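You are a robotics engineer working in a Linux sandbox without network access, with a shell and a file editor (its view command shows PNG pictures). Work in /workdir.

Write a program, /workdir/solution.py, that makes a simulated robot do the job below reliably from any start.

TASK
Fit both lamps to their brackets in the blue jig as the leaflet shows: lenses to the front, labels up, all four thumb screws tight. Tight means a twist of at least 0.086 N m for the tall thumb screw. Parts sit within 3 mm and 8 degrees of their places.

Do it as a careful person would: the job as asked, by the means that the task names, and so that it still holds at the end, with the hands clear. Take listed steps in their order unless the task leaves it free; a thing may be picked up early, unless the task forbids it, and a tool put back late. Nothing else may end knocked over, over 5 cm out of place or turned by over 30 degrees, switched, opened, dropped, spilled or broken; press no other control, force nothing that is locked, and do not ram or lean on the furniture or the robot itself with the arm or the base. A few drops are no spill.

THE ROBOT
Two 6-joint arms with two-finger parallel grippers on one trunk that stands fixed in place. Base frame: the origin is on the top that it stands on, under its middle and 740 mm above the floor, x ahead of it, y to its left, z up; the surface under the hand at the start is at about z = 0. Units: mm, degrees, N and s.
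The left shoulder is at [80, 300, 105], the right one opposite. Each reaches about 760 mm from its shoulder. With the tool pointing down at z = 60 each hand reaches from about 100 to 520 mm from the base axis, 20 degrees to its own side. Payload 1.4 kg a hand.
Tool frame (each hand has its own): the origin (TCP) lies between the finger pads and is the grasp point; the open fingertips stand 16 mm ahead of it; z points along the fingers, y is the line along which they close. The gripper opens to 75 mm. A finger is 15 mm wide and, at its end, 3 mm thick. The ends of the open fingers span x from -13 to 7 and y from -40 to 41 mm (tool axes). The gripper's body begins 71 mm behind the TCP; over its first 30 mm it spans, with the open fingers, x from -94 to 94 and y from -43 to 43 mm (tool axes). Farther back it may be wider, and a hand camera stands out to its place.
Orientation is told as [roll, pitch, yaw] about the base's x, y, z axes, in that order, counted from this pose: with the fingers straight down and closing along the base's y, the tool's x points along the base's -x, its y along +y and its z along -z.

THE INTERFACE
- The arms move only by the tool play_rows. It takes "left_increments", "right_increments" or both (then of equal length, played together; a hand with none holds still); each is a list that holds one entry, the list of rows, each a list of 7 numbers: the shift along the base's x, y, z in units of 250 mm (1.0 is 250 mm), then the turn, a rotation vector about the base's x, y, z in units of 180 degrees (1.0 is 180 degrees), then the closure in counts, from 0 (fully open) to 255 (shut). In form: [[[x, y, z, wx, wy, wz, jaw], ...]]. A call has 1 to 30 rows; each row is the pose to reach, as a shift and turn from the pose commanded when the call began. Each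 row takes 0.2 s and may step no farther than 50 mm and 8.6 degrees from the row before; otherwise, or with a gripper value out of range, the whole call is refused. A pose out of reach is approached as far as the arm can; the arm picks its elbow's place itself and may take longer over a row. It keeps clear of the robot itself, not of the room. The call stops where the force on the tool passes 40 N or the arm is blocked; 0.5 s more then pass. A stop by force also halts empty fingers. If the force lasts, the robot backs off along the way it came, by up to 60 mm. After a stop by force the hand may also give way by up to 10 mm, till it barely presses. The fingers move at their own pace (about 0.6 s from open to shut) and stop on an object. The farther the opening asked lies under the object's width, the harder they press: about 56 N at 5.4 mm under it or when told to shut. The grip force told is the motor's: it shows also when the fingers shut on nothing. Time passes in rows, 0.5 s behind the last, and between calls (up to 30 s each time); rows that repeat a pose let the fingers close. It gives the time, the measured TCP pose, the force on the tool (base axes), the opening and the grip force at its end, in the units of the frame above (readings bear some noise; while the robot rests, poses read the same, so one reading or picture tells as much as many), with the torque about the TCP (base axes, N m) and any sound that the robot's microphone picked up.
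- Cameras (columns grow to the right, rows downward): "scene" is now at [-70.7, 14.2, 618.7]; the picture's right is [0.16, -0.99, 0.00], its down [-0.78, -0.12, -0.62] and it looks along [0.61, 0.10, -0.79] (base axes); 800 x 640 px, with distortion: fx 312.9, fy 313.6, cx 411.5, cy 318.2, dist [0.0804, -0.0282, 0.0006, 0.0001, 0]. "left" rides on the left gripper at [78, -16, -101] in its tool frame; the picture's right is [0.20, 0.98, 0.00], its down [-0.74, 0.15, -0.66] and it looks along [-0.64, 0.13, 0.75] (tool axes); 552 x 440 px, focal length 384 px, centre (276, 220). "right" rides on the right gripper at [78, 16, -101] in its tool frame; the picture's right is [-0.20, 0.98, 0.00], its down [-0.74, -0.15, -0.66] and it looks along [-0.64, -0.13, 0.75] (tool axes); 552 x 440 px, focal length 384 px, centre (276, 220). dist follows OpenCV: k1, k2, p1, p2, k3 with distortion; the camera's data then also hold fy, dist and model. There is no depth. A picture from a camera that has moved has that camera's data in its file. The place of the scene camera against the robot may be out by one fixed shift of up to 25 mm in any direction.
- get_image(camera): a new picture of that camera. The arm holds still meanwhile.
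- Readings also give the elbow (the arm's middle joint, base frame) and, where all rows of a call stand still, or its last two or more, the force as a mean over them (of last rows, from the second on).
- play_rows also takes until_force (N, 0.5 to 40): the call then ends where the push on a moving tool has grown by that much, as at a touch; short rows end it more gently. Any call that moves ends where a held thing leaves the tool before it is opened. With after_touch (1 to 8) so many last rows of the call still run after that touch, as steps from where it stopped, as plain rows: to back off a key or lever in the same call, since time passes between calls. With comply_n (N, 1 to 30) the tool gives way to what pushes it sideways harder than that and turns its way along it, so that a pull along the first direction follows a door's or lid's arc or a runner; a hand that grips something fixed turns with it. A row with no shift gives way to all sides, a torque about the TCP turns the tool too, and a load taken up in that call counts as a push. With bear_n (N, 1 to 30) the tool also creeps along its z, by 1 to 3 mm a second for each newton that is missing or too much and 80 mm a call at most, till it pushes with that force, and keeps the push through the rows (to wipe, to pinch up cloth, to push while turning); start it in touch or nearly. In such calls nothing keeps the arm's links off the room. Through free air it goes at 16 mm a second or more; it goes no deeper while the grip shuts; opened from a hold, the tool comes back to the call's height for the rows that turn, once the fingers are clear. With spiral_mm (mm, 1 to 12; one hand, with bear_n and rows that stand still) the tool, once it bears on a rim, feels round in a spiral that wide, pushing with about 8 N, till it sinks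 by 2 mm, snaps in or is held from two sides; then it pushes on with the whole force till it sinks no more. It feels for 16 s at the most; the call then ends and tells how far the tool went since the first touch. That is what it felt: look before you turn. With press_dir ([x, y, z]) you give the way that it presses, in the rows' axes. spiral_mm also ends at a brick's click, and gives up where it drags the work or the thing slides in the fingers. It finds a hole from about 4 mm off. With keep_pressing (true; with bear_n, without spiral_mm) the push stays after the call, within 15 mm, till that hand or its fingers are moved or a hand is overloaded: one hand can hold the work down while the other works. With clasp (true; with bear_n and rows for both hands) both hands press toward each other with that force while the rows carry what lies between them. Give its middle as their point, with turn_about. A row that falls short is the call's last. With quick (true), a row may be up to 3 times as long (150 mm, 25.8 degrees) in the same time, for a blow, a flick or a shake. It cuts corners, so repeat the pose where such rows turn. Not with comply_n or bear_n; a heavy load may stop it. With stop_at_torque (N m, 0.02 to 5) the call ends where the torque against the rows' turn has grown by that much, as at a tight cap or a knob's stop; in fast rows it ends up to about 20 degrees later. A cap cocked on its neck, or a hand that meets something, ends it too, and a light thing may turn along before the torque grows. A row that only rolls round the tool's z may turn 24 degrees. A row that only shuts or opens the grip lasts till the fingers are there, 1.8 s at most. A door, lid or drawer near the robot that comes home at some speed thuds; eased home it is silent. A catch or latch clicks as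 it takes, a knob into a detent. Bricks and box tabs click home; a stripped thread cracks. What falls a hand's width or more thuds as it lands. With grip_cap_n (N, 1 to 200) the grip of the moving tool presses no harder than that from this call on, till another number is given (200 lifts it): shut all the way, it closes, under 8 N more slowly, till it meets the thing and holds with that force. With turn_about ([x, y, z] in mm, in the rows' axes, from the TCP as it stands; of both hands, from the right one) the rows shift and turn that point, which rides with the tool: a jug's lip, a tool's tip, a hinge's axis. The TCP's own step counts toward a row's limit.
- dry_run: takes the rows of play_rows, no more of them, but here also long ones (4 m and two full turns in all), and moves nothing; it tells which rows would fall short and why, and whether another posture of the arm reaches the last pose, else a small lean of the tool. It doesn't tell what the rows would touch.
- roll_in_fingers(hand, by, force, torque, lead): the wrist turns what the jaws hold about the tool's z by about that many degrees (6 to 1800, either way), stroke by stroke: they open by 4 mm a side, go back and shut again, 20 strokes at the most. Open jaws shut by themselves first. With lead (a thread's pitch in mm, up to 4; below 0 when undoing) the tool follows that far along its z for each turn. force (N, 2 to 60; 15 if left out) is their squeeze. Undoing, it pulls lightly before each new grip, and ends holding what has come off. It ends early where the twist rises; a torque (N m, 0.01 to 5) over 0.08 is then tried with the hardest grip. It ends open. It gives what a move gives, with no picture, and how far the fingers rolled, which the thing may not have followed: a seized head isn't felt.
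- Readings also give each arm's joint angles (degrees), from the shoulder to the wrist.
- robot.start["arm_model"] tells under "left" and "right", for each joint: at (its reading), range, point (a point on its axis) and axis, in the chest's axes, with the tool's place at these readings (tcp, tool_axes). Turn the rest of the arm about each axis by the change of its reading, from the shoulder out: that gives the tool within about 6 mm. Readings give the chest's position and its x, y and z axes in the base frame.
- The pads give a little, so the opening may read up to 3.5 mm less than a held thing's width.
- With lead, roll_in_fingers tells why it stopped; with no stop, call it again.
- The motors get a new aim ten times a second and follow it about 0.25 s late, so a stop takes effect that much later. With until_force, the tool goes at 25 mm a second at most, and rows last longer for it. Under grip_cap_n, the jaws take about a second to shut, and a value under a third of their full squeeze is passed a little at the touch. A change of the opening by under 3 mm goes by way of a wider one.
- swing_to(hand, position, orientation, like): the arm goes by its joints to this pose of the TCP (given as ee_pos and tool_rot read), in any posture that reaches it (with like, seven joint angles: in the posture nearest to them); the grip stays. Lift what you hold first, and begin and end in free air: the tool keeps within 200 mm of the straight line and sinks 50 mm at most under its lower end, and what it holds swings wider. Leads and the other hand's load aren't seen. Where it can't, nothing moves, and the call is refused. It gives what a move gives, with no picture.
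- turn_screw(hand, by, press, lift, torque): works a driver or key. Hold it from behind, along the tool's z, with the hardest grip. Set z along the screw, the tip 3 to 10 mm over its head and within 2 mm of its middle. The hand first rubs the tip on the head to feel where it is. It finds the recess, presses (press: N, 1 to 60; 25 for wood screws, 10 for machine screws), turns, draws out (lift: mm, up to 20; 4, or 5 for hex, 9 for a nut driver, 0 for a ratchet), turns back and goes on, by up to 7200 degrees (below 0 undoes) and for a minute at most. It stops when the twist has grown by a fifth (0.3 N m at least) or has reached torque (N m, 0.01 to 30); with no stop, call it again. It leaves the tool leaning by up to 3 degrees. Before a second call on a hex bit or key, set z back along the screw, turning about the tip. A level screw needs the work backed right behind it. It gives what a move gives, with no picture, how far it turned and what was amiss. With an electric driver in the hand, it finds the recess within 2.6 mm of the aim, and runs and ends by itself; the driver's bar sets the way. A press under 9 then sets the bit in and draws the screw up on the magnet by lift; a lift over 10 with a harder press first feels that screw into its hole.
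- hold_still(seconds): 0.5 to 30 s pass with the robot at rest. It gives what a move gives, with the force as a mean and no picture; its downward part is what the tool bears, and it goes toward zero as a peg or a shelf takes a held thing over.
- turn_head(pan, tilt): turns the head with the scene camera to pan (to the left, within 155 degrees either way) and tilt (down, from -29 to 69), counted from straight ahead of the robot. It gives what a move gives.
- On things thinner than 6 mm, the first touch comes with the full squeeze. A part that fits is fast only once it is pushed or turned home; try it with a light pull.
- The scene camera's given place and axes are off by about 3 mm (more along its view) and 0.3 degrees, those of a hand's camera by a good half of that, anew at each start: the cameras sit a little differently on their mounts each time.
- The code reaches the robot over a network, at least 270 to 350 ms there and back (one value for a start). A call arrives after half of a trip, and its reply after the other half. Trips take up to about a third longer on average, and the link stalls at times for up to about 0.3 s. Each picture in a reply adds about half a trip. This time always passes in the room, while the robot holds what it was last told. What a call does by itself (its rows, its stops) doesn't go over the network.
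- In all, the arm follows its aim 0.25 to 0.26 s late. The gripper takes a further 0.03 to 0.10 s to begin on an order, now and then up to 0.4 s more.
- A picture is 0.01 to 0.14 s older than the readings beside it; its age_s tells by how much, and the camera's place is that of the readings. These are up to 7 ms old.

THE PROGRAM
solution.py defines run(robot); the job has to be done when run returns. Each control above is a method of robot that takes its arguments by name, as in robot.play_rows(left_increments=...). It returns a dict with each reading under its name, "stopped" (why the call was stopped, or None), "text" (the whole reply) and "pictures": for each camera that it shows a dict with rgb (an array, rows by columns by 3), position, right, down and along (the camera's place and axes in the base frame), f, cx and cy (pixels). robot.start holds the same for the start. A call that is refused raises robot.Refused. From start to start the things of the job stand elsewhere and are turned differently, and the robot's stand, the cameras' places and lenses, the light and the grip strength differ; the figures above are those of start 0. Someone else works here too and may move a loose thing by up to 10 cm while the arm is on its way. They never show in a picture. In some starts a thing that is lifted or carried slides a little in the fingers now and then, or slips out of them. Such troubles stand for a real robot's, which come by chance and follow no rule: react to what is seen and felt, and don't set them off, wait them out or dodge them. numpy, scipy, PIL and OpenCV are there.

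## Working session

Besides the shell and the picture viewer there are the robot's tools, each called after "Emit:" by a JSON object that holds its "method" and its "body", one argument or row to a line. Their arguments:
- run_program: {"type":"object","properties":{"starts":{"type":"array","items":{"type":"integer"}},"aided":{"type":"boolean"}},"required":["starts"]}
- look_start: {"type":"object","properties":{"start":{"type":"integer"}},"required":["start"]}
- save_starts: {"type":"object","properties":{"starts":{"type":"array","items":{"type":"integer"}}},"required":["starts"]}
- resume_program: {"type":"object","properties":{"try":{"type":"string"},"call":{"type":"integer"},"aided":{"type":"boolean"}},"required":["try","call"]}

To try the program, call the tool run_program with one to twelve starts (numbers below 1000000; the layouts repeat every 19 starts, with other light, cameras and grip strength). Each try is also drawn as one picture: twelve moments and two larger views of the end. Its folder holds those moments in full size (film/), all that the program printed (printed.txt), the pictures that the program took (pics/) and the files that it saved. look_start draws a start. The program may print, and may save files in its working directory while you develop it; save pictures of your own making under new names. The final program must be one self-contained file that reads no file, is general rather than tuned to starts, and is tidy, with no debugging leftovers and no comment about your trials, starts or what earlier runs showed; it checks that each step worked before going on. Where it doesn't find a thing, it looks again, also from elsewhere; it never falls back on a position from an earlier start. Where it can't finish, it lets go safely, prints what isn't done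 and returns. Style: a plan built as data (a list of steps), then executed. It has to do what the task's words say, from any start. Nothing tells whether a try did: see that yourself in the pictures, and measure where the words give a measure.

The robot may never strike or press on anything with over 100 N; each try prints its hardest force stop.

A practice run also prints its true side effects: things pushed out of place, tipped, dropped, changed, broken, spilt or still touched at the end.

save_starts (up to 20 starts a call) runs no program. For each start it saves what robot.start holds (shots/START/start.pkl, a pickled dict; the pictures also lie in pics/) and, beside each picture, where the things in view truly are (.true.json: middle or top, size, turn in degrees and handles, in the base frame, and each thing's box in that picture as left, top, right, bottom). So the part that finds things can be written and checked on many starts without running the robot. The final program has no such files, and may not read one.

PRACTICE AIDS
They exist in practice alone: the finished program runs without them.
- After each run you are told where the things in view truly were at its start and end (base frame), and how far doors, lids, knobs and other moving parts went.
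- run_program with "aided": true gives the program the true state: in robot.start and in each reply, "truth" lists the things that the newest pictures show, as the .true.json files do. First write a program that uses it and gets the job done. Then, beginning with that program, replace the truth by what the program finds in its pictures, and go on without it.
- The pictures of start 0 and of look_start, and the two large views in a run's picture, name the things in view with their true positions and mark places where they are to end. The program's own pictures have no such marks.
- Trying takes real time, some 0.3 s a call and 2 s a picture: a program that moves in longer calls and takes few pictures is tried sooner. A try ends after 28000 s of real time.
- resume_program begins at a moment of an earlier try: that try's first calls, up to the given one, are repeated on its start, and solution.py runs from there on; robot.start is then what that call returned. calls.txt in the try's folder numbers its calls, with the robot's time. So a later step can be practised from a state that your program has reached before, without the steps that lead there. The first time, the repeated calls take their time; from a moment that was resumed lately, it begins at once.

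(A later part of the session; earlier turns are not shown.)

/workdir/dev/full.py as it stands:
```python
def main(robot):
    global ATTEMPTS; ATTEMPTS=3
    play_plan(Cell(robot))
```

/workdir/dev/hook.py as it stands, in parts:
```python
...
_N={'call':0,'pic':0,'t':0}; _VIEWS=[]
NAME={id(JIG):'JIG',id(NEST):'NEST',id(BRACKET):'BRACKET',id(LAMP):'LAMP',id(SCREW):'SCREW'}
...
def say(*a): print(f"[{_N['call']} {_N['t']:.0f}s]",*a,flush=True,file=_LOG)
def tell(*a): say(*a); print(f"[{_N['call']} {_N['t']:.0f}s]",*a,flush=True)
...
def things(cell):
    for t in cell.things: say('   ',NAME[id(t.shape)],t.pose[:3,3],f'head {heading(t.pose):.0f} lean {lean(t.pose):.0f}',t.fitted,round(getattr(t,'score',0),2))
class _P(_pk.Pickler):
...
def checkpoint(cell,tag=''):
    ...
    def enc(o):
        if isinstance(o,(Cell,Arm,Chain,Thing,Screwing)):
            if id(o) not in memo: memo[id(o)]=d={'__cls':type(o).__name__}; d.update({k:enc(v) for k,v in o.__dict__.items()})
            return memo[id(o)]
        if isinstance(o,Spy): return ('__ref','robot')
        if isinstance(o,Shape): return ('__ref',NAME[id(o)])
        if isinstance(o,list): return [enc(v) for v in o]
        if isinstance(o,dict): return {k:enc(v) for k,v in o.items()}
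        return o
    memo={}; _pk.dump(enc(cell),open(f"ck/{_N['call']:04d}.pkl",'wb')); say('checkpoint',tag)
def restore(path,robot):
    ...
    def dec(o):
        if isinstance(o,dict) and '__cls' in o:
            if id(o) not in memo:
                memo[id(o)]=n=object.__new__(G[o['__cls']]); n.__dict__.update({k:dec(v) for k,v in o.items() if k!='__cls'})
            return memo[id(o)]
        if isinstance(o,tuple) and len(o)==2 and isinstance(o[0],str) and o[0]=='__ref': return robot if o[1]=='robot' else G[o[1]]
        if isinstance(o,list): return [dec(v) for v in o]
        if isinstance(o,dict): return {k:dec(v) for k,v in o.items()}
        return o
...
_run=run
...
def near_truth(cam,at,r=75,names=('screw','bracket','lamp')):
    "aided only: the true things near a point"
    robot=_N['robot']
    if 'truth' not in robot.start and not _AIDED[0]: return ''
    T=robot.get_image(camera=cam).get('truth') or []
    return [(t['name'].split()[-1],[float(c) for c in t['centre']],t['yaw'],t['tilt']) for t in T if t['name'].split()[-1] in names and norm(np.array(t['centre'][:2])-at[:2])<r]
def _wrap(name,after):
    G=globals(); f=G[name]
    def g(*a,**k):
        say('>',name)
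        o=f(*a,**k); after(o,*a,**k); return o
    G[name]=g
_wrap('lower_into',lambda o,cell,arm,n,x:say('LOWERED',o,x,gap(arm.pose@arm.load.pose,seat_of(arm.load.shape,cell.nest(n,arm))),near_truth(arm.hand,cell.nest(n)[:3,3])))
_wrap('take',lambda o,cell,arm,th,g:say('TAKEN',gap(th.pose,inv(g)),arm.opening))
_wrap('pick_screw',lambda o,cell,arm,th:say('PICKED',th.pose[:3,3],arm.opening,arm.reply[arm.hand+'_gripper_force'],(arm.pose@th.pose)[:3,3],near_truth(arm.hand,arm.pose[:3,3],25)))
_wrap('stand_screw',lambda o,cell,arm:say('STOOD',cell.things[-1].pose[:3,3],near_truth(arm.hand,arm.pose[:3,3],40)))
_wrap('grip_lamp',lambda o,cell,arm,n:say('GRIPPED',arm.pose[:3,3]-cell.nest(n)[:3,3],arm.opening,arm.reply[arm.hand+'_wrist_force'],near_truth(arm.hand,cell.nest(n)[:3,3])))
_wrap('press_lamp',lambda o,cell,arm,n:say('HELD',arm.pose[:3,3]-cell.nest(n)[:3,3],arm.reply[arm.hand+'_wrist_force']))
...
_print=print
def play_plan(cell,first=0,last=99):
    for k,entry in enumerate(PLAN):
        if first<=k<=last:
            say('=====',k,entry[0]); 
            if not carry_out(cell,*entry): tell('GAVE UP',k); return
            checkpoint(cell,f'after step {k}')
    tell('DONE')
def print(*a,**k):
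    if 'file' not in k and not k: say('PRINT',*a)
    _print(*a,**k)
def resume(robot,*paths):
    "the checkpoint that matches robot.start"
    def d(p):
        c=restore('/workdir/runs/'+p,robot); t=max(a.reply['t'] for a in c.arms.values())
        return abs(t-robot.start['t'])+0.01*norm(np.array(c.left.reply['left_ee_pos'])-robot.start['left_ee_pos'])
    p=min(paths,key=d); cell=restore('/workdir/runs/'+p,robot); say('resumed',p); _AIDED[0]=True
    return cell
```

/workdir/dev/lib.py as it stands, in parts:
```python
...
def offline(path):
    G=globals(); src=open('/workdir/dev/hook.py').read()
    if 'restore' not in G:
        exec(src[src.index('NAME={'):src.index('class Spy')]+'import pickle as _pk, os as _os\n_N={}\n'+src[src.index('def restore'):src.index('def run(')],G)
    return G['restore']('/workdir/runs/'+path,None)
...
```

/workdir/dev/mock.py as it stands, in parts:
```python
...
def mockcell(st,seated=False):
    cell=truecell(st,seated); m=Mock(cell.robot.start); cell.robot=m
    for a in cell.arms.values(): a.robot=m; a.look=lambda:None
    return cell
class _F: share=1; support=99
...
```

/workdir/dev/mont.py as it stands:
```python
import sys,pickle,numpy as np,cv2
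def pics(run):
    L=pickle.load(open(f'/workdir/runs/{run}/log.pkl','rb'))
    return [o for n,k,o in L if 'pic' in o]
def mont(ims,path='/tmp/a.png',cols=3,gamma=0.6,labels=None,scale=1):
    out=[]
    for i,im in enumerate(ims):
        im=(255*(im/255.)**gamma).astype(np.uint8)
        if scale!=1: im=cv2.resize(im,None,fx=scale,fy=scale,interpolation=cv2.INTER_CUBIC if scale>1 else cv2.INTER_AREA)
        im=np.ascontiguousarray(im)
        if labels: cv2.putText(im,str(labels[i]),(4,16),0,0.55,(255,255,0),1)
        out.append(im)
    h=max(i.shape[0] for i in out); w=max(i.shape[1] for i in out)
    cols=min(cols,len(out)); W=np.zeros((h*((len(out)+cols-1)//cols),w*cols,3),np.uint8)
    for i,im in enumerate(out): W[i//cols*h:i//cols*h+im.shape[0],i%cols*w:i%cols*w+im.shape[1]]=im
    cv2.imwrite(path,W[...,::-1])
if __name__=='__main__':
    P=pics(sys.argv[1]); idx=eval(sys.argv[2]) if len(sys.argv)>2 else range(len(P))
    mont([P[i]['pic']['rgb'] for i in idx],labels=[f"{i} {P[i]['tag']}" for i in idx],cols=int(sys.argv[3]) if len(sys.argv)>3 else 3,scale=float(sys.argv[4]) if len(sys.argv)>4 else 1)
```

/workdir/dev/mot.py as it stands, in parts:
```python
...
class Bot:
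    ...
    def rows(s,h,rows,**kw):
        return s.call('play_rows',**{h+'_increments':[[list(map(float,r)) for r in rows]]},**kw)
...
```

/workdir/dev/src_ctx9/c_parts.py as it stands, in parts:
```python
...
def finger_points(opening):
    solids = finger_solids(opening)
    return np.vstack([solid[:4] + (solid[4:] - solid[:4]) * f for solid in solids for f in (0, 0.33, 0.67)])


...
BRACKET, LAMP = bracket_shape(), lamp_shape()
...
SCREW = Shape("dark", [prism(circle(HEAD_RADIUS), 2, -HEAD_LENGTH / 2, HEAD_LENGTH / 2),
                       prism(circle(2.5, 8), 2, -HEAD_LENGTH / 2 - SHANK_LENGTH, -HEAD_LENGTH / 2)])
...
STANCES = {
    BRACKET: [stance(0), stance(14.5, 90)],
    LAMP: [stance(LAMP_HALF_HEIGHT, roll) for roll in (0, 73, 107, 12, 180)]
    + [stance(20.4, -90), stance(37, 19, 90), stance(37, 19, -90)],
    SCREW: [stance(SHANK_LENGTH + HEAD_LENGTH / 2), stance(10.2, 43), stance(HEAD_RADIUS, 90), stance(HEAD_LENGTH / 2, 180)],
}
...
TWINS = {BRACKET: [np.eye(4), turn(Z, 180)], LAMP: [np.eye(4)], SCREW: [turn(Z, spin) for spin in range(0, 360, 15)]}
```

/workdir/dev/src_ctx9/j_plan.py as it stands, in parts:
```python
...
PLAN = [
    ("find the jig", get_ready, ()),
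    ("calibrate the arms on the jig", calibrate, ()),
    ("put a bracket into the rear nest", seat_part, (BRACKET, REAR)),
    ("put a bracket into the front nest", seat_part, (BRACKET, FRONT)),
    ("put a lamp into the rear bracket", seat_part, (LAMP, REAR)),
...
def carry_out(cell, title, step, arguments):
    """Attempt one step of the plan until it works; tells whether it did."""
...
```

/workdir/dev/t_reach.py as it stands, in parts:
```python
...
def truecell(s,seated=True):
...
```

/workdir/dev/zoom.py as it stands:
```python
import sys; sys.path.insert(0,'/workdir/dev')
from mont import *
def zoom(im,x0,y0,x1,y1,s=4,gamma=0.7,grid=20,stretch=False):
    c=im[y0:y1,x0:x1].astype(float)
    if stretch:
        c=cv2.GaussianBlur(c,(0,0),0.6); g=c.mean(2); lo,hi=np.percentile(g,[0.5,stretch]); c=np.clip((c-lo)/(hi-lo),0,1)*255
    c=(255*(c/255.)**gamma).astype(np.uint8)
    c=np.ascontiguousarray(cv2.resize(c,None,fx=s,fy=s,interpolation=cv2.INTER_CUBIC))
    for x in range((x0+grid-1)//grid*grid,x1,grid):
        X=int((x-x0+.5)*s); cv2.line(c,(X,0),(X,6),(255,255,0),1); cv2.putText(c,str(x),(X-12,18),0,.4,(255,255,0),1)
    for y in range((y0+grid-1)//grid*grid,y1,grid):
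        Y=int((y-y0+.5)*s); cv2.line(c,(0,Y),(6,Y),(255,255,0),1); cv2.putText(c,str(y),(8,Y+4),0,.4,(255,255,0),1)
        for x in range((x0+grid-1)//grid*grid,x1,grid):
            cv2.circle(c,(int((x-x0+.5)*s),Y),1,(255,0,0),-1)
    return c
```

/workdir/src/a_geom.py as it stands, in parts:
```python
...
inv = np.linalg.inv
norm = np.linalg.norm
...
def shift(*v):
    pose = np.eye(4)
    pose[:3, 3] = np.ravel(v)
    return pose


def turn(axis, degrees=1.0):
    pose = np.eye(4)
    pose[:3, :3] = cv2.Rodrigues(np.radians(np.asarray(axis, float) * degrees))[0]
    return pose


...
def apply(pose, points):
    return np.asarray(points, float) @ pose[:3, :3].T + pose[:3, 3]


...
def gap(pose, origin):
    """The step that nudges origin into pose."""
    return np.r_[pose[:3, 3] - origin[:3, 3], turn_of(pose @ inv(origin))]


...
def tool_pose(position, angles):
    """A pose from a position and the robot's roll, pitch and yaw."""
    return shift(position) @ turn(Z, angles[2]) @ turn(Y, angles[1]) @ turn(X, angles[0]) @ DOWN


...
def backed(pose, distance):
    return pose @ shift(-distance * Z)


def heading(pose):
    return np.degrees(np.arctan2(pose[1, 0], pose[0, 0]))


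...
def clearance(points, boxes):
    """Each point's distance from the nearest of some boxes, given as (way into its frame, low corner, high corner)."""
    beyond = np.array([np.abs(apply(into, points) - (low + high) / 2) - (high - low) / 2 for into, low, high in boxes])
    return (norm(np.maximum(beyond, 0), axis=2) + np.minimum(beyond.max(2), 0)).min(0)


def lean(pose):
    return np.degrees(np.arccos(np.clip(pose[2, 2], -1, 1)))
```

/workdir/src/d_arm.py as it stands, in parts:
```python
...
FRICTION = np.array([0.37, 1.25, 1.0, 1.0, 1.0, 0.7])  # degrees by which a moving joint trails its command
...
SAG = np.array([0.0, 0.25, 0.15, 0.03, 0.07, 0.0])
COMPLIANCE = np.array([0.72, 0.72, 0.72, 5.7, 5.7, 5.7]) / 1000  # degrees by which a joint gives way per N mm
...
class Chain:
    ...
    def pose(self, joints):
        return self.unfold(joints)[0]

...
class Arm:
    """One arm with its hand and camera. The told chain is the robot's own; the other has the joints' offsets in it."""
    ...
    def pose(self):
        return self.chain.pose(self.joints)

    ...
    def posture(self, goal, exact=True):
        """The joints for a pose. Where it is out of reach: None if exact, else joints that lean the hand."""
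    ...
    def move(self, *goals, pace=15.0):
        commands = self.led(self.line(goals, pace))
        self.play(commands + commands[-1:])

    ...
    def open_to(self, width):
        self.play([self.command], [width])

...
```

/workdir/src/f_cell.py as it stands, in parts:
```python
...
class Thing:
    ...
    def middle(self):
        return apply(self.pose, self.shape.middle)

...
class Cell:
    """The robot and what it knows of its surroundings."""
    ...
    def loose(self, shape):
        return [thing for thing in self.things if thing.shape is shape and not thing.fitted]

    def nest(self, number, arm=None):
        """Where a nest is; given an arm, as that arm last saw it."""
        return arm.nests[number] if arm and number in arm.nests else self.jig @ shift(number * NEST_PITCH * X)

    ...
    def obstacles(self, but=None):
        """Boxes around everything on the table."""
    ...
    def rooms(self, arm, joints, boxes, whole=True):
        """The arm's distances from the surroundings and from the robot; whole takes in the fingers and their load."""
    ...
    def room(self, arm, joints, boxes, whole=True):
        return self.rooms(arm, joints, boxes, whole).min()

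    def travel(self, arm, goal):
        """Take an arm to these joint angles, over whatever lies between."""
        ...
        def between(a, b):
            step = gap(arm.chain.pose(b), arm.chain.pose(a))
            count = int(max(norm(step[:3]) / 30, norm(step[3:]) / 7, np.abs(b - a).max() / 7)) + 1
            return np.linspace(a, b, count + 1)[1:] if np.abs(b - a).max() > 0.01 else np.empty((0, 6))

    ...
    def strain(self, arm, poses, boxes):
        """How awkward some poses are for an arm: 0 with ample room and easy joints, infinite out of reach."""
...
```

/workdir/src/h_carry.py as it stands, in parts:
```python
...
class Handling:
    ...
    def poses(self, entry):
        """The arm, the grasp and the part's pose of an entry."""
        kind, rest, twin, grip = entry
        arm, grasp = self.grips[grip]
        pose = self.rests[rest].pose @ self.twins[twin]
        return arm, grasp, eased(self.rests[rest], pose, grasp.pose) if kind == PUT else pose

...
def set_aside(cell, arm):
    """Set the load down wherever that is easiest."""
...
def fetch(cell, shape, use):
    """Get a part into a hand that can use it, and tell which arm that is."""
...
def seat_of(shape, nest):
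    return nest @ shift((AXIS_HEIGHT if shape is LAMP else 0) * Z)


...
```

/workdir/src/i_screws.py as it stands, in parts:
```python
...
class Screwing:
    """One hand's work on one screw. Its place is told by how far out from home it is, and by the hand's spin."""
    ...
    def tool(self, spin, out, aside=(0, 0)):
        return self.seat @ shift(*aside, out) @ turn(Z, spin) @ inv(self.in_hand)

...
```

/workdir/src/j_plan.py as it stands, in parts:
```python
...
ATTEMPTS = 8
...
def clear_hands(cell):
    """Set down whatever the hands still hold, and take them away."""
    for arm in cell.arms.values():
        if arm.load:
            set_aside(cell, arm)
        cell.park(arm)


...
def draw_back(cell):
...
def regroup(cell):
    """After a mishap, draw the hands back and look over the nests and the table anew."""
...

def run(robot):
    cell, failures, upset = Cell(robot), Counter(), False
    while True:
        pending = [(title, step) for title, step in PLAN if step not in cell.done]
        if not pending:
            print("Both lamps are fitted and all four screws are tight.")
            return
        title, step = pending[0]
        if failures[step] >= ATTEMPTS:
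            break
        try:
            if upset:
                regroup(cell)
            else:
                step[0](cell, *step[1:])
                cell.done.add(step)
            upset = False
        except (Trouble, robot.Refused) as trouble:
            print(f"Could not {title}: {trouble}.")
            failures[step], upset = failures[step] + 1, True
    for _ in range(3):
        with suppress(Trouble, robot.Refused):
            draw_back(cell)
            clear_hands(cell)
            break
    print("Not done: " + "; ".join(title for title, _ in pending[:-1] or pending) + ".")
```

```bash
cd /workdir/dev; cat > t_spin.py <<'E'
from t_reach import *
for s in eval(sys.argv[1]):
    cell=truecell(s); print(s,cell.jig[:2,3])
    for a in cell.arms.values():
        for n in (0,1):
            w=Screwing(cell,a,n); out=''
            for sp in np.arange(-67.5,68,7.5):
                q=a.posture(w.tool(sp,0)); out+=f' {sp:.0f}:'+('--' if q is None else f'{cell.room(a,q,cell.obstacles(),False):.0f}/{q[4]:.0f}/{q[3]:.0f}')
            print(' ',a.hand[0],n,out)
E
python t_spin.py "[0,2,7]"; grep -il "lean" ../runs/033_*/*.txt; for f in ../runs/033_*/log.txt; do echo $f $(grep -m1 -A0 "after step 1" -B12 $f | grep -c .) $(grep STROKE $f | awk '{print $4 $5, $0}' | grep -o "^[lr][01]\|spin [-0-9]*" | paste - - | awk '{if(!($1 in m)||$3<m[$1])m[$1]=$3} END{for(k in m)printf "%s:%s ",k,m[k]}'); done
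```

```text
0 [299.    27.04]
  l 0  -68:-- -60:60/63/-31 -52:59/60/-22 -45:59/57/-13 -38:60/53/-6 -30:62/50/1 -22:64/46/7 -15:68/43/14 -8:68/40/20 0:68/36/27 8:67/33/34 15:66/31/41 22:66/28/48 30:55/26/56 38:43/23/64 45:34/21/72 52:31/20/81 60:-- 68:--
  l 1  -68:28/49/-49 -60:28/48/-38 -52:31/46/-27 -45:34/45/-16 -38:43/43/-7 -30:53/41/3 -22:63/39/13 -15:68/37/22 -8:68/35/31 0:68/33/41 8:67/31/51 15:66/29/61 22:66/28/71 30:51/26/83 38:-- 45:-- 52:-- 60:-- 68:--
  r 0  -68:28/12/79 -60:28/15/68 -52:31/18/58 -45:34/21/51 -38:43/24/44 -30:55/28/37 -22:60/31/31 -15:57/35/26 -8:56/39/20 0:56/43/15 8:55/47/9 15:52/51/4 22:48/56/-2 30:46/60/-8 38:45/64/-15 45:45/68/-22 52:47/72/-31 60:51/76/-41 68:56/78/-52
  r 1  -68:-- -60:-- -52:-- -45:-- -38:38/23/80 -30:56/26/69 -22:66/28/58 -15:66/31/48 -8:67/34/39 0:68/36/31 8:68/39/22 15:68/42/14 22:63/45/5 30:53/48/-3 38:43/50/-12 45:34/53/-21 52:31/55/-30 60:28/57/-40 68:28/59/-51
2 [299.   -68.16]
  l 0  -68:61/85/-55 -60:60/82/-44 -52:59/79/-35 -45:59/75/-26 -38:60/71/-19 -30:62/66/-12 -22:64/61/-7 -15:68/57/-1 -8:68/52/4 0:68/47/9 8:67/43/13 15:66/39/18 22:66/34/22 30:55/30/27 38:43/26/31 45:34/22/36 52:31/18/40 60:28/15/46 68:28/11/52
  l 1  -68:28/65/-50 -60:28/63/-41 -52:31/61/-31 -45:34/58/-23 -38:43/55/-14 -30:53/52/-6 -22:63/49/2 -15:68/46/10 -8:68/43/17 0:68/39/25 8:67/36/33 15:66/33/41 22:66/30/50 30:61/27/59 38:42/24/70 45:24/21/83 52:-- 60:-- 68:--
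  r 0  -68:-- -60:-- -52:-- -45:-- -38:43/25/79 -30:55/26/71 -22:57/28/63 -15:54/29/55 -8:51/31/48 0:48/32/40 8:47/34/33 15:46/36/26 22:46/39/19 30:44/41/11 38:40/43/4 45:36/46/-3 52:35/48/-11 60:-- 68:--
  r 1  -68:-- -60:-- -52:-- -45:-- -38:-- -30:-- -22:64/28/82 -15:62/29/72 -8:61/30/61 0:61/31/51 8:58/32/41 15:55/33/31 22:55/35/21 30:53/36/11 38:43/37/0 45:34/38/-10 52:31/39/-22 60:28/40/-34 68:28/41/-46
7 [299.    10.68]
  l 0  -68:-- -60:60/68/-35 -52:59/64/-25 -45:59/61/-16 -38:60/57/-9 -30:62/53/-2 -22:64/49/4 -15:68/46/10 -8:68/42/16 0:68/38/23 8:67/35/29 15:66/32/36 22:66/29/42 30:55/26/50 38:43/23/57 45:34/21/66 52:31/19/75 60:-- 68:--
  l 1  -68:28/52/-50 -60:28/51/-39 -52:31/49/-28 -45:34/47/-18 -38:43/45/-9 -30:53/43/1 -22:63/41/10 -15:68/38/19 -8:68/36/28 0:68/34/37 8:67/32/47 15:66/30/57 22:66/28/67 30:53/26/78 38:-- 45:-- 52:-- 60:-- 68:--
  r 0  -68:-- -60:28/15/76 -52:31/18/66 -45:34/21/57 -38:43/24/49 -30:55/27/42 -22:66/30/36 -15:66/33/30 -8:67/37/24 0:68/41/18 8:68/45/12 15:68/49/6 22:64/53/0 30:62/57/-6 38:60/61/-13 45:59/65/-20 52:59/69/-28 60:60/72/-38 68:61/75/-50
  r 1  -68:-- -60:-- -52:-- -45:-- -38:-- -30:55/26/73 -22:66/28/62 -15:66/30/52 -8:67/33/42 0:68/35/33 8:68/38/24 15:68/40/16 22:63/43/7 30:53/46/-2 38:43/48/-11 45:34/50/-20 52:31/53/-30 60:28/54/-40 68:28/56/-51
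../runs/033_start70/log.txt
../runs/033_start71/log.txt
../runs/033_start72/log.txt
../runs/033_start73/log.txt
../runs/033_start74/log.txt
../runs/033_start76/log.txt
../runs/033_start77/log.txt
../runs/033_start78/log.txt
../runs/033_start79/log.txt
../runs/033_start80/log.txt
../runs/033_start81/log.txt
../runs/033_start85/log.txt
../runs/033_start70/log.txt 13 l0:-54 l1:-76 r0:-37 r1:-37
../runs/033_start71/log.txt 13
../runs/033_start72/log.txt 13 l0:-45 l1:-68 r0:-38 r1:-37
../runs/033_start73/log.txt 13 l0:-37 l1:-60 r0:-38 r1:-38
../runs/033_start74/log.txt 13 l0:-60 l1:-75 r0:-37 r1:-38
../runs/033_start76/log.txt 13 l0:-38 l1:-53 r0:-38 r1:-38
../runs/033_start77/log.txt 13 l0:-38 l1:-53 r0:-38 r1:-37
../runs/033_start78/log.txt 13 l0:-37 l1:-45 r0:-31 r1:-15
../runs/033_start79/log.txt 13 l0:-38 l1:-53 r0:-38 r1:-23
../runs/033_start80/log.txt 13 l0:-37 l1:-60 r0:-38 r1:-30
../runs/033_start81/log.txt 13 l0:-38 l1:-60 r0:-37 r1:-38
../runs/033_start85/log.txt 13 l0:-37 l1:-53 r1:-38
```

```bash
cd /workdir; python - <<'E'
from dev.ed import *
between('dev/mock.py','class _F',None,'''class _F: share=1; support=99
def _sight(s,view,shape,pose,*a,**k): f=_F(); f.place=pose; return f
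Cell.sight=_sight; seek=lambda cell,view,thing,*a:True; holds=lambda a,s:True; survey=lambda *a,**k:None
NM={LAMP:'lamp',BRACKET:'bracket',SCREW:'screw'}
def examine(cell,th):
    th.doubtful=False; th.examined=True
    k=int(np.argmax([S[2,:3]@th.pose[2,:3] if th.shape is not SCREW else -abs(lean(S)-lean(th.pose)) for S in STANCES[th.shape]])); S=STANCES[th.shape][k]
    if th.shape is SCREW: P=S if k in(0,3) else turn(Z,np.degrees(np.arctan2(th.pose[1,2],th.pose[0,2])))@S
    else: P=turn(Z,heading(th.pose@inv(S)))@S
    th.pose=shift(*th.pose[:2,3],0)@P
Screwing.place=lambda s:np.zeros(3); Screwing.twist=lambda s:0.3*(s.turned>1700)
import lib; COMPLIANCE*=0; SAG*=0; FRICTION*=0
Arm.feel_down=lambda s,g,t:g
_ph=lib.plan_handling
def plan_handling(cell,things,use):
    t0=time.time(); w=_ph(cell,things,use); out=''
    for e in w.route:
        a,g,P=w.poses(e); T=P@g.pose
        out+=f" {'take' if e[0]==TAKE else 'put'} {a.hand[0]}{'*' if g.working else ''} ({P[0,3]:.0f},{P[1,3]:.0f}) tilt{lean(P):.0f} lean{180-lean(T):.0f} c{w.costs[e]:.0f}"
    if V and (len(w.route)>1 or w.total>12 or V>1): print('   ',NM[w.thing.shape],f'{w.total:.0f} n{w.weighed.sum()} {time.time()-t0:.1f}s',out,flush=True)
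    return w
V=1
for n in ('seek','holds','survey','examine','plan_handling'): setattr(lib,n,globals()[n])
if __name__=='__main__':
  for st in eval(sys.argv[1]):
    cell=mockcell(st); t0=time.time(); clear_hands(cell)
    for title,step in PLAN[2:]:
        try: step[0](cell,*step[1:])
        except Trouble as e: print(st,'TROUBLE',title,e); break
    print(st,'calls',cell.robot.calls,'rows',cell.robot.rows,f'{time.time()-t0:.0f}s',flush=True)
''')
E
cd dev; (timeout 560 python mock.py "[0,2,4,9,11,18,6]" > /tmp/m1.txt 2>&1 &  timeout 560 python mock.py "[1,3,5,7,8,10,12]" > /tmp/m2.txt 2>&1; wait); cat /tmp/m1.txt /tmp/m2.txt
```

```text
Traceback (most recent call last):
  File "/workdir/dev/mock.py", line 60, in <module>
    try: step[0](cell,*step[1:])
         ~~~~~~~^^^^^^^^^^^^^^^^
  File "/workdir/src/i_screws.py", line 192, in fit_screw
    fetch(cell, SCREW, lambda user, grasp: [] if user is arm else None)
    ~~~~~^^^^^^^^^^^^^^^^^^^^^^^^^^^^^^^^^^^^^^^^^^^^^^^^^^^^^^^^^^^^^^
  File "/workdir/src/h_carry.py", line 280, in fetch
    way = plan_handling(cell, cell.loose(shape), use)
  File "/workdir/dev/mock.py", line 48, in plan_handling
    t0=time.time(); w=_ph(cell,things,use); out=''
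                      ~~~^^^^^^^^^^^^^^^^^
  File "/workdir/src/h_carry.py", line 127, in plan_handling
    ends.append(np.inf if poses is None else cell.strain(arm, poses, cell.obstacles()))
                                             ~~~~~~~~~~~^^^^^^^^^^^^^^^^^^^^^^^^^^^^^^
  File "/workdir/src/f_cell.py", line 129, in strain
    room = min(self.room(arm, joints, boxes, whole=False) for joints in postures)
ValueError: min() iterable argument is empty
Traceback (most recent call last):
  File "/workdir/dev/mock.py", line 60, in <module>
    try: step[0](cell,*step[1:])
         ~~~~~~~^^^^^^^^^^^^^^^^
  File "/workdir/src/i_screws.py", line 192, in fit_screw
    fetch(cell, SCREW, lambda user, grasp: [] if user is arm else None)
    ~~~~~^^^^^^^^^^^^^^^^^^^^^^^^^^^^^^^^^^^^^^^^^^^^^^^^^^^^^^^^^^^^^^
  File "/workdir/src/h_carry.py", line 280, in fetch
    way = plan_handling(cell, cell.loose(shape), use)
  File "/workdir/dev/mock.py", line 48, in plan_handling
    t0=time.time(); w=_ph(cell,things,use); out=''
                      ~~~^^^^^^^^^^^^^^^^^
  File "/workdir/src/h_carry.py", line 127, in plan_handling
    ends.append(np.inf if poses is None else cell.strain(arm, poses, cell.obstacles()))
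                                             ~~~~~~~~~~~^^^^^^^^^^^^^^^^^^^^^^^^^^^^^^
  File "/workdir/src/f_cell.py", line 129, in strain
    room = min(self.room(arm, joints, boxes, whole=False) for joints in postures)
ValueError: min() iterable argument is empty
```

```bash
cd /workdir; python - <<'E'
from dev.ed import *
sub('src/i_screws.py','lambda user, grasp: [] if user is arm else None','lambda user, grasp: [work.tool(work.middle, 16)] if user is arm else None')
E
cd dev; export OMP_NUM_THREADS=1 OPENBLAS_NUM_THREADS=1; (timeout 560 python mock.py "[0,2,4,9,11,18,6,13,14,15]" > /tmp/m1.txt 2>&1 &  timeout 560 python mock.py "[1,3,5,7,8,10,12,16,17]" > /tmp/m2.txt 2>&1; wait); cat /tmp/m1.txt /tmp/m2.txt
```

```text
    screw 12 n24 0.8s  take l* (237,-218) tilt0 lean30 c10
0 calls 445 rows 5805 19s
    screw 34 n551 18.9s  take r* (316,-252) tilt0 lean30 c7 put r* (195,40) tilt0 lean30 c22 take l* (195,40) tilt0 lean30 c2
    screw 33 n551 15.8s  take r* (342,-296) tilt0 lean30 c7 put r* (195,40) tilt0 lean30 c22 take l* (195,40) tilt0 lean30 c2
2 calls 482 rows 6185 59s
    screw 37 n653 16.4s  take r* (394,-162) tilt0 lean30 c7 put r* (195,-80) tilt0 lean30 c22 take l* (195,-80) tilt0 lean30 c6
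4 calls 464 rows 5908 37s
    screw 34 n592 19.1s  take r* (268,-229) tilt0 lean30 c7 put r* (240,100) tilt0 lean30 c24 take l* (240,100) tilt0 lean30 c2
    screw 33 n592 14.4s  take r* (281,-277) tilt0 lean30 c6 put r* (240,100) tilt0 lean30 c24 take l* (240,100) tilt0 lean30 c2
    screw 25 n24 0.2s  take r* (366,-103) tilt0 lean30 c23
9 calls 482 rows 6180 54s
    bracket 28 n91 0.9s  take l* (204,377) tilt0 lean0 c27
11 calls 445 rows 5749 18s
    bracket 39 n327 2.5s  take l (139,244) tilt0 lean15 c12 put l (150,100) tilt0 lean15 c22 take l* (150,100) tilt0 lean15 c2
    screw 33 n567 18.4s  take r* (231,-211) tilt0 lean30 c6 put r* (240,80) tilt0 lean30 c23 take l* (240,80) tilt0 lean30 c2
    screw 32 n567 15.1s  take r* (240,-261) tilt0 lean30 c6 put r* (240,80) tilt0 lean30 c23 take l* (240,80) tilt0 lean30 c2
18 calls 496 rows 6319 54s
    screw 12 n24 0.9s  take l* (190,-202) tilt0 lean30 c9
    screw 15 n24 0.7s  take l* (177,-154) tilt0 lean30 c13
6 calls 444 rows 5770 19s
13 calls 445 rows 5763 19s
    screw 36 n560 14.1s  take r* (411,-174) tilt0 lean30 c8 put r* (195,-40) tilt0 lean30 c23 take l* (195,-40) tilt0 lean30 c2
14 calls 461 rows 5935 33s
    bracket 28 n117 1.1s  take l (210,357) tilt0 lean15 c3 put l (270,240) tilt0 lean15 c22 take l* (270,240) tilt0 lean15 c2
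    screw 13 n24 0.5s  take l* (292,-52) tilt0 lean30 c10
15 calls 457 rows 5838 18s
    screw 12 n24 0.6s  take l* (214,-181) tilt0 lean30 c10
1 calls 444 rows 5834 18s
    screw 12 n24 1.3s  take l* (332,-190) tilt0 lean30 c10
    screw 37 n651 16.2s  take r* (351,-237) tilt0 lean30 c7 put r* (195,-80) tilt0 lean30 c22 take l* (195,-80) tilt0 lean30 c6
3 calls 462 rows 5884 36s
    screw 14 n24 0.7s  take l* (196,-78) tilt0 lean30 c12
5 calls 440 rows 5707 19s
    bracket 13 n60 0.8s  take l* (228,299) tilt0 lean5 c11
    screw 15 n24 0.6s  take l* (315,-77) tilt0 lean30 c13
7 calls 440 rows 5726 19s
    bracket 28 n188 1.6s  take l* (216,238) tilt0 lean10 c6 put l* (315,320) tilt0 lean10 c20 take l* (315,320) tilt0 lean15 c0
    screw 12 n24 0.6s  take l* (149,-120) tilt0 lean30 c10
8 calls 457 rows 5817 19s
    screw 29 n206 3.1s  take l (394,-139) tilt0 lean30 c4 put l (345,240) tilt0 lean30 c21 take l* (345,240) tilt0 lean30 c2
10 calls 457 rows 5880 22s
    bracket 29 n97 1.0s  take l* (236,268) tilt0 lean10 c28
Traceback (most recent call last):
  File "/workdir/dev/mock.py", line 60, in <module>
    try: step[0](cell,*step[1:])
         ~~~~~~~^^^^^^^^^^^^^^^^
  File "/workdir/src/h_carry.py", line 366, in seat_part
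    arm = fetch(cell, shape, use)
  File "/workdir/src/h_carry.py", line 275, in fetch
    search_table(cell, shape)
    ~~~~~~~~~~~~^^^^^^^^^^^^^
  File "/workdir/src/g_survey.py", line 193, in search_table
    for view in views():
                ~~~~~^^
  File "/workdir/src/g_survey.py", line 186, in views
    yield cell.head_view(pan)
          ~~~~~~~~~~~~~~^^^^^
  File "/workdir/src/f_cell.py", line 169, in head_view
    self.robot.turn_head(pan=pan, tilt=58.0)
    ^^^^^^^^^^^^^^^^^^^^
AttributeError: 'Mock' object has no attribute 'turn_head'
```

```bash
cd /workdir/dev; export OMP_NUM_THREADS=1; cat > t_br.py <<'E'
from mock import *
for st in eval(sys.argv[1]):
    cell=mockcell(st); print(st,[(NM[t.shape],t.pose[:2,3].round(),round(heading(t.pose))) for t in cell.things if t.shape is not SCREW])
    for th in cell.loose(BRACKET):
        boxes=cell.obstacles(th); rows=[]
        for tw in (0,1):
          for gi,g in enumerate(GRASPS[BRACKET][:26]):
            T=th.pose@TWINS[BRACKET][tw]@g.pose; a=cell.left
            F=apply(T,finger_points(24)); r=clearance(F,boxes)
            qs=[a.posture(P) for P in (T,backed(T,45),shift(45*Z)@T)]
            if any(q is None for q in qs): continue
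            R=np.array([cell.rooms(a,q,boxes,False) for q in qs])
            rows.append((cell.strain(a,[T,backed(T,45),shift(45*Z)@T],boxes)+g.cost,tw,gi,round(r.min()),R.min(0).round(),R.argmin(0),round(qs[0][5])))
        print('   ',th.pose[:2,3],*sorted(rows,key=lambda r:r[0])[:2],sep='\n        ')
E
python t_br.py "[11,12,15,8,18]"
```

```text
11 [('bracket', array([175., 233.]), 26), ('lamp', array([381., 262.]), -5), ('bracket', array([204., 377.]), 24), ('lamp', array([459., 384.]), 35)]
   
        [175. 233.]
        (np.float64(2.5625449736408807), 0, 19, 47, array([48., 27.]), array([0, 0]), 64)
        (np.float64(3.3793152014550043), 0, 18, 42, array([45., 30.]), array([0, 0]), 59)
   
        [204. 377.]
        (np.float64(6.221200506249191), 0, 13, 73, array([56., 20.]), array([0, 0]), 6)
        (np.float64(6.425959498061206), 0, 0, 122, array([88., 21.]), array([0, 0]), -11)
12 [('bracket', array([236., 268.]), 155), ('lamp', array([378., 270.]), 26), ('lamp', array([395., 429.]), -4)]
   
        [236. 268.]
        (np.float64(3.8356907726280434), 1, 3, 42, array([48., 20.]), array([0, 0]), -21)
        (np.float64(4.780879773971655), 1, 2, 35, array([40., 26.]), array([0, 0]), -20)
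15 [('bracket', array([209., 250.]), 102), ('lamp', array([405., 254.]), -22), ('bracket', array([210., 357.]), 20), ('lamp', array([377., 372.]), -10)]
   
        [209. 250.]
        (np.float64(2.6290637289629495), 1, 6, 50, array([54., 52.]), array([0, 0]), -66)
        (np.float64(3.4677114993537637), 1, 5, 54, array([64., 54.]), array([0, 0]), -62)
   
        [210. 357.]
        (np.float64(6.306480614783028), 0, 13, 35, array([26., 23.]), array([0, 0]), 8)
        (np.float64(6.990524392389701), 0, 14, 34, array([37., 18.]), array([0, 0]), 8)
8 [('bracket', array([177., 112.]), 10), ('lamp', array([362., 189.]), -17), ('bracket', array([216., 238.]), 148), ('lamp', array([487., 314.]), 29)]
   
        [177. 112.]
        (np.float64(2.5745638555425256), 0, 6, 35, array([67., 30.]), array([0, 1]), 64)
        (np.float64(3.4137365231549226), 0, 5, 33, array([65., 41.]), array([0, 1]), 60)
   
        [216. 238.]
        (np.float64(5.617382362047726), 1, 1, 61, array([34., 20.]), array([0, 0]), -15)
        (np.float64(6.572690659248911), 1, 0, 56, array([23., 25.]), array([0, 0]), -14)
18 [('bracket', array([161., 133.]), -6), ('lamp', array([319., 156.]), -1), ('bracket', array([139., 244.]), -6), ('lamp', array([276., 269.]), 13)]
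   
        [161. 133.]
        (np.float64(1.8109088739059993), 0, 6, 15, array([52., 32.]), array([0, 0]), 45)
        (np.float64(2.6788737890671417), 0, 5, 16, array([55., 37.]), array([0, 0]), 42)
   
        [139. 244.]
        (np.float64(13.241278721323052), 0, 14, 13, array([34., 13.]), array([0, 0]), 28)
        (np.float64(14.064119923486112), 0, 13, 10, array([23., 13.]), array([0, 2]), 25)
```

```bash
cd /workdir; python - <<'E'
from dev.ed import *
between('src/j_plan.py','def run(',None,'''def carry_out(cell, plan):
    """Do the first step whose result does not hold, again and again; tells the titles of those that are left."""
    failures, upset = Counter(), False
    while True:
        pending = [(title, step) for title, step in plan if step not in cell.done]
        if not pending or failures[pending[0][1]] >= ATTEMPTS:
            return [title for title, _ in pending]
        title, step = pending[0]
        try:
            if upset:
                regroup(cell)
            else:
                step[0](cell, *step[1:])
                cell.done.add(step)
            upset = False
        except (Trouble, cell.robot.Refused) as trouble:
            print(f"Could not {title}: {trouble}.")
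            failures[step], upset = failures[step] + 1, True


def run(robot):
    cell = Cell(robot)
    undone = carry_out(cell, PLAN)
    if not undone:
        print("Both lamps are fitted and all four screws are tight.")
        return
    for _ in range(3):
        with suppress(Trouble, robot.Refused):
            draw_back(cell)
            clear_hands(cell)
            break
    print("Not done: " + "; ".join(undone) + ".")
''')
f='dev/hook.py'
sub(f,"_wrap('take',lambda o,cell,arm,th,g:say('TAKEN',gap(th.pose,inv(g)),arm.opening))","_wrap('take',lambda o,cell,arm,th,g:say('TAKEN',NAME[id(th.shape)],arm.hand,g.working,gap(th.pose,inv(g.pose)),arm.opening))")
between(f,"_wrap('pick_screw'","_wrap('grip_lamp'","""_wrap('take_screw',lambda o,cell,arm,th,g:say('PICKED',arm.hand,g.working,(th.pose-inv(g.pose))[:3,3],arm.opening,(arm.pose@th.pose)[:3,3],f'lean {lean(arm.pose@th.pose):.0f}',near_truth(arm.hand,arm.pose[:3,3],35)))
_wrap('put_down',lambda o,cell,arm,P:say('PUT',NAME[id(cell.things[-1].shape)],arm.hand,P[:3,3],f'lean {lean(P):.0f}',cell.things[-1].pose[:3,3],near_truth(arm.hand,P[:3,3],50)))
_wrap('inspect',lambda o,cell,arm,sh,n:say('INSPECT',NAME[id(sh)],n,o,(seat_part,sh,n) in cell.done,last_truth(cell.nest(n)[:3,3],50)))
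_wrap('regroup',lambda o,cell:checkpoint(cell,'regrouped'))
_wrap('search_table',lambda o,cell,sh:say('SEARCHED'))
def last_truth(at,r): return [(t['name'].split()[-1],[float(c) for c in t['centre']],t['yaw'],t['tilt']) for t in _N.get('truth',[]) if t['name'].split()[-1] in('screw','bracket','lamp') and norm(np.array(t['centre'][:2])-at[:2])<r]
def _tilt(t): return np.degrees(np.arccos(np.clip(t.pose[2,0] if t.shape is LAMP else t.pose[2,2],-1,1)))
_ex=examine
def examine(cell,th):
    m=th.middle; n=NAME[id(th.shape)]; say('> examine'); _ex(cell,th); there=th in cell.things
    say('EXAMINED',n,m,'->',(NAME[id(th.shape)],th.middle.round(),f'tilt {_tilt(th):.0f} lean {lean(th.pose):.0f}',th.in_holder) if there else None,last_truth(th.middle,50))
_ph=plan_handling
def plan_handling(cell,things,use):
    t0=_time.time(); w=_ph(cell,things,use); out=''
    for e in w.route:
        a,g,P=w.poses(e); T=P@g.pose
        out+=f" {'take' if e[0]==TAKE else 'put'} {a.hand[0]}{'*' if g.working else ''} ({P[0,3]:.0f},{P[1,3]:.0f}) tilt{lean(P):.0f} lean{180-lean(T):.0f} c{w.costs[e]:.0f}"
    say('ROUTE',NAME[id(w.thing.shape)],f'{w.total:.0f} n{w.weighed.sum()} {_time.time()-t0:.1f}s',out); return w
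_pu=pick_up
def pick_up(cell,arm,th,g):
    say('> pick_up'); o=_pu(cell,arm,th,g)
    if not o: say('MISSED',NAME[id(th.shape)],th.doubtful,th.middle,last_truth(th.middle,120))
    return o
""")
between(f,'def play_plan','def print','''def play_plan(cell,first=0,last=99):
    cell.done|={step for _,step in PLAN[:first]}
    left=carry_out(cell,PLAN[:last+1]); tell('GAVE UP '+left[0] if left else 'DONE'); return left
class _Done(set):
    def add(s,step):
        new=step not in s; set.add(s,step)
        if new: say('===== done',step[0].__name__,[NAME.get(id(a),a) for a in step[1:]]); checkpoint(_N['cell'])
_ci=Cell.__init__
def _cinit(s,r): _ci(s,r); s.done=_Done(); _N['cell']=s
Cell.__init__=_cinit
''')
sub(f,"        if isinstance(o,list): return [enc(v) for v in o]\n","        if isinstance(o,list): return [enc(v) for v in o]\n        if isinstance(o,set): return ('__done',[k for k,(_,st) in enumerate(PLAN) if st in o])\n")
sub(f,"        if isinstance(o,list): return [dec(v) for v in o]\n","        if isinstance(o,tuple) and len(o)==2 and isinstance(o[0],str) and o[0]=='__done': return G.get('_Done',set)(PLAN[k][1] for k in o[1])\n        if isinstance(o,list): return [dec(v) for v in o]\n")
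sub(f,"say('resumed',p);","say('resumed',p); _N['cell']=cell;")
open('dev/full.py','w').write('''def main(robot):
    global ATTEMPTS; ATTEMPTS=5
    _N['cap']=3600; _run(robot)
''')
open('dev/rec.py','w').write('''def drop_some(cell,order):
    rng=np.random.default_rng(int(abs(cell.jig[0,3]*1000))%100000)
    def spot(arm,near):
        boxes=cell.obstacles(); best=[]
        for x,y in product(range(200,420,20),range(-420,421,20)):
            if (y-cell.jig[1,3])*arm.side<60: continue
            r=norm(np.array([x,y])-arm.base)
            if 200<r<380: best.append((min(clearance(np.array([[x,y,5.]]),boxes)[0],90)-0.05*norm(np.array([x,y])-near[:2]),x,y))
        return np.array(max(best)[1:]+(0,),float)
    gone=[]
    for shape in order:
        try:
            user=cell.right if shape is SCREW else cell.left
            for t in gone: t.fitted=True
            arm=fetch(cell,shape,lambda a,g:[tool_pose([330,a.side*200,150],(0,0,0))] if a is user else None); th=arm.load
            p=spot(arm,arm.pose[:3,3]); h=rng.uniform(40,110)
            T=turn(Z,rng.uniform(-50,50))@arm.pose@turn(Y,rng.uniform(-25,55))@turn(X,rng.uniform(-15,15))
            T[:3,3]=p+(h+{LAMP:55,BRACKET:45,SCREW:25}[th.shape])*Z
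            cell.travel(arm,arm.posture(T,exact=False)); say('DROP',NAME[id(th.shape)],round(h))
            arm.open_to(75); arm.load=None; th.pose=shift(p+20*Z); cell.things.append(th); gone.append(th)
            arm.move(shift(50*Z)@arm.pose)
        except Trouble as e:
            say('FAILED',e); arm=cell.left; draw_back(cell)
    for t in gone: t.fitted=False
    regroup(cell)
def try_screw(cell,hand):
    arm=cell.arms[hand]; work=Screwing(cell,arm,0); hidden=[t for t in cell.loose(SCREW) if t.in_holder or any(norm(t.middle[:2]-p)<40 for p in _N.setdefault('used',[]))]
    for t in hidden: t.fitted=True
    try: fetch(cell,SCREW,lambda a,g:[work.tool(work.middle,16)] if a is arm else None)
    finally:
        for t in hidden: t.fitted=False
    th=arm.load; P=arm.pose@th.pose
    T=tool_pose([330,arm.side*230,200],(0,0,0)); cell.travel(arm,arm.posture(T,exact=False)); P=arm.pose@th.pose
    say('GOT',hand,P[:3,3],f'lean {lean(P):.0f}',near_truth(hand,P[:3,3],35))
    set_aside(cell,arm); th.doubtful=False; _N['used'].append(th.middle[:2])
def main(robot):
    global ATTEMPTS; ATTEMPTS=4
    _N['cap']=2000
    cell=Cell(robot); play_plan(cell,0,1)
    drop_some(cell,(LAMP,BRACKET,SCREW,SCREW))
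    extra=[('screw '+h,(try_screw,h)) for h in('right','left')]
    for part in (PLAN[2:6],extra[:1],extra[1:]):
        left=carry_out(cell,part); tell(left)
        if left: draw_back(cell)
''')
E
cat > dev/t_drop.py <<'E'
# planner on random stances
from mock import *
import mock
rng=np.random.default_rng(int(sys.argv[1]))
for trial in range(int(sys.argv[2])):
    st=int(rng.integers(0,12)); cell=mockcell(st); clear_hands(cell); sh=[LAMP,BRACKET,SCREW][trial%3]
    th=cell.loose(sh)[0]; cell.things=[t for t in cell.things if t.shape is not sh]
    while True:
        p=np.array([rng.uniform(170,470),rng.uniform(-330,400),5])
        if clearance(p[None],cell.obstacles())[0]>(50 if sh is not SCREW else 20) and min(norm(p[:2]-a.base) for a in cell.arms.values())>150: break
    k=int(rng.integers(len(STANCES[sh]))); th.pose=shift(p[0],p[1],0)@turn(Z,rng.uniform(0,360))@STANCES[sh][k]; th.in_holder=False; cell.things.append(th)
    print(st,NM[sh],'stance',k,p[:2].round(),flush=True); t0=time.time()
    def use(arm,grasp):
        if sh is SCREW: return [tool_pose([300,200,150],(0,0,0))] if arm is cell.left else None
        tool=seat_of(sh,cell.nest(1,arm))@grasp; return [tool,shift(36*Z)@tool]
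    try: fetch(cell,sh,use)
    except Trouble as e: print('   TROUBLE',e,f'{time.time()-t0:.0f}s',flush=True)
E
cd dev; export OMP_NUM_THREADS=1 OPENBLAS_NUM_THREADS=1; (timeout 280 python t_drop.py 1 18 > /tmp/m1.txt 2>&1 &  timeout 280 python t_drop.py 2 18 > /tmp/m2.txt 2>&1; wait); cat /tmp/m1.txt /tmp/m2.txt | cut -c1-250
```

```text
5 lamp stance 4 [ 455. -225.]
   TROUBLE no hand can get at the part 0s
2 bracket stance 0 [297. 274.]
7 screw stance 2 [331. -89.]
    screw 35 n130 1.1s  take r (331,-89) tilt90 lean30 c7 put r (180,40) tilt43 lean17 c27 take l* (180,40) tilt43 lean13 c1
1 lamp stance 2 [464. 372.]
    lamp 43 n29 0.3s  take l (464,372) tilt107 lean2 c6 put l (345,240) tilt73 lean32 c28 take l* (345,240) tilt73 lean33 c8
3 bracket stance 1 [205. 125.]
    bracket 39 n174 1.2s  take r (205,125) tilt90 lean45 c8 put r (150,-40) tilt8 lean37 c29 take l* (150,-40) tilt0 lean15 c0
4 screw stance 2 [189. 138.]
    screw 39 n155 1.0s  take r (189,138) tilt90 lean21 c8 put r (180,-40) tilt43 lean32 c30 take l* (180,-40) tilt43 lean13 c0
2 lamp stance 4 [248. 283.]
   TROUBLE no hand can get at the part 0s
8 bracket stance 1 [ 396. -222.]
    bracket 63 n623 3.5s  take r (396,-222) tilt90 lean15 c5 put r (390,-240) tilt90 lean15 c29 take r* (390,-240) tilt90 lean45 c27
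    bracket 29 n4 0.2s  take r* (390,-240) tilt90 lean45 c27
0 screw stance 2 [ 406. -190.]
    screw 35 n130 1.3s  take r (406,-190) tilt90 lean30 c6 put r (180,0) tilt43 lean17 c26 take l* (180,0) tilt43 lean13 c2
4 lamp stance 1 [428. 310.]
    lamp 37 n170 1.1s  take l (428,310) tilt73 lean28 c3 put l (360,220) tilt0 lean45 c27 take l* (360,220) tilt0 lean25 c5
7 bracket stance 0 [172. 141.]
4 screw stance 3 [ 255. -173.]
    screw 84 n411 2.6s  take r (255,-173) tilt180 lean45 c16 put r (285,-240) tilt98 lean37 c34 take r (285,-240) tilt90 lean30 c5 put r (180,0) tilt43 lean17 c26 take l* (180,0) tilt43 lean13 c2
    screw 34 n102 0.8s  take r (285,-240) tilt90 lean30 c5 put r (180,0) tilt43 lean17 c26 take l* (180,0) tilt43 lean13 c2
10 lamp stance 6 [ 459. -220.]
   TROUBLE no hand can get at the part 0s
4 bracket stance 1 [177. 162.]
    bracket 59 n534 2.9s  take l (177,162) tilt90 lean0 c3 put l (150,-40) tilt90 lean0 c26 take r* (150,-40) tilt90 lean45 c28
    bracket 30 n4 0.2s  take r* (150,-40) tilt90 lean45 c28
11 screw stance 3 [244. 231.]
    screw 131 n354 2.5s  take l (244,231) tilt180 lean45 c64 put l (345,-240) tilt98 lean37 c31 take r (345,-240) tilt90 lean15 c5 put r (180,100) tilt43 lean32 c27 take l* (180,100) tilt43 lean13 c2
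    screw 35 n107 1.0s  take r (345,-240) tilt90 lean30 c5 put r (180,100) tilt43 lean17 c27 take l* (180,100) tilt43 lean13 c2
10 lamp stance 6 [ 172. -138.]
    lamp 50 n54 0.5s  take r (172,-138) tilt90 lean26 c5 put r (420,-280) tilt75 lean39 c35 take r* (420,-280) tilt73 lean28 c9
7 bracket stance 0 [299. 303.]
1 screw stance 3 [229. 397.]
    screw 88 n448 3.2s  take l (229,397) tilt180 lean45 c17 put l (285,260) tilt98 lean37 c33 take l (285,260) tilt90 lean15 c6 put l (285,260) tilt43 lean32 c28 take l* (285,260) tilt43 lean13 c3
    screw 37 n77 0.7s  take l (285,260) tilt90 lean15 c6 put l (285,260) tilt43 lean32 c28 take l* (285,260) tilt43 lean13 c3
10 lamp stance 2 [260. 264.]
    lamp 42 n121 1.0s  take l (260,264) tilt107 lean17 c4 put l (150,0) tilt73 lean17 c27 take r* (150,0) tilt73 lean33 c9
4 bracket stance 1 [ 187. -129.]
    bracket 60 n462 2.4s  take r (187,-129) tilt90 lean15 c3 put r (255,-240) tilt90 lean15 c29 take r* (255,-240) tilt90 lean45 c26
3 screw stance 2 [215. -14.]
    screw 35 n129 1.0s  take r (215,-14) tilt90 lean30 c3 put r (180,-40) tilt43 lean17 c30 take l* (180,-40) tilt43 lean13 c0
11 lamp stance 3 [360. 376.]
    lamp 29 n70 0.7s  take l* (360,376) tilt12 lean17 c8 put l* (345,300) tilt0 lean5 c20 take l* (345,300) tilt0 lean15 c0
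4 bracket stance 0 [ 201. -183.]
6 screw stance 2 [348. 299.]
    screw 36 n64 0.5s  take l (348,299) tilt90 lean15 c4 put l (345,340) tilt43 lean32 c28 take l* (345,340) tilt43 lean13 c3
5 lamp stance 7 [354. 275.]
   TROUBLE no hand can get at the part 0s
1 bracket stance 1 [182. 182.]
    bracket 60 n538 3.1s  take l (182,182) tilt90 lean15 c4 put l (270,300) tilt90 lean15 c28 take l* (270,300) tilt90 lean45 c27
3 screw stance 3 [421. -49.]
    screw 88 n227 1.4s  take r (421,-49) tilt180 lean45 c17 put r (180,0) tilt98 lean37 c36 take l (180,0) tilt90 lean30 c3 put l (330,220) tilt43 lean17 c28 take l* (330,220) tilt43 lean13 c3
    screw 35 n22 0.2s  take l (180,0) tilt90 lean30 c3 put l (330,220) tilt43 lean17 c28 take l* (330,220) tilt43 lean13 c3
9 lamp stance 4 [ 420. -257.]
    lamp 80 n138 1.0s  take r (420,-257) tilt180 lean30 c4 put r (345,-480) tilt115 lean35 c32 take r (345,-480) tilt107 lean2 c6 put r (345,-480) tilt73 lean32 c29 take r* (345,-480) tilt73 lean33 c8
    lamp 44 n51 0.4s  take r (345,-480) tilt107 lean32 c6 put r (345,-480) tilt73 lean2 c29 take r* (345,-480) tilt73 lean33 c8
6 bracket stance 0 [322. 374.]
1 screw stance 2 [ 337. -299.]
    screw 36 n118 1.1s  take r (337,-299) tilt90 lean15 c7 put r (180,0) tilt43 lean32 c26 take l* (180,0) tilt43 lean13 c2
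5 lamp stance 7 [ 405. -321.]
   TROUBLE no hand can get at the part 0s
5 bracket stance 0 [ 418. -249.]
6 screw stance 3 [304. -98.]
    screw 86 n467 3.2s  take r (304,-98) tilt180 lean45 c17 put r (345,-240) tilt98 lean37 c35 take r (345,-240) tilt90 lean30 c5 put r (180,0) tilt43 lean17 c26 take l* (180,0) tilt43 lean13 c2
    screw 34 n112 1.0s  take r (345,-240) tilt90 lean30 c5 put r (180,0) tilt43 lean17 c26 take l* (180,0) tilt43 lean13 c2
8 lamp stance 3 [256. 334.]
    lamp 14 n9 0.2s  take l* (256,334) tilt12 lean13 c12
3 bracket stance 0 [186. 383.]
    bracket 26 n128 1.1s  take l (186,383) tilt0 lean0 c4 put l (300,240) tilt0 lean0 c21 take l* (300,240) tilt0 lean15 c0
11 screw stance 0 [286.  -4.]
```

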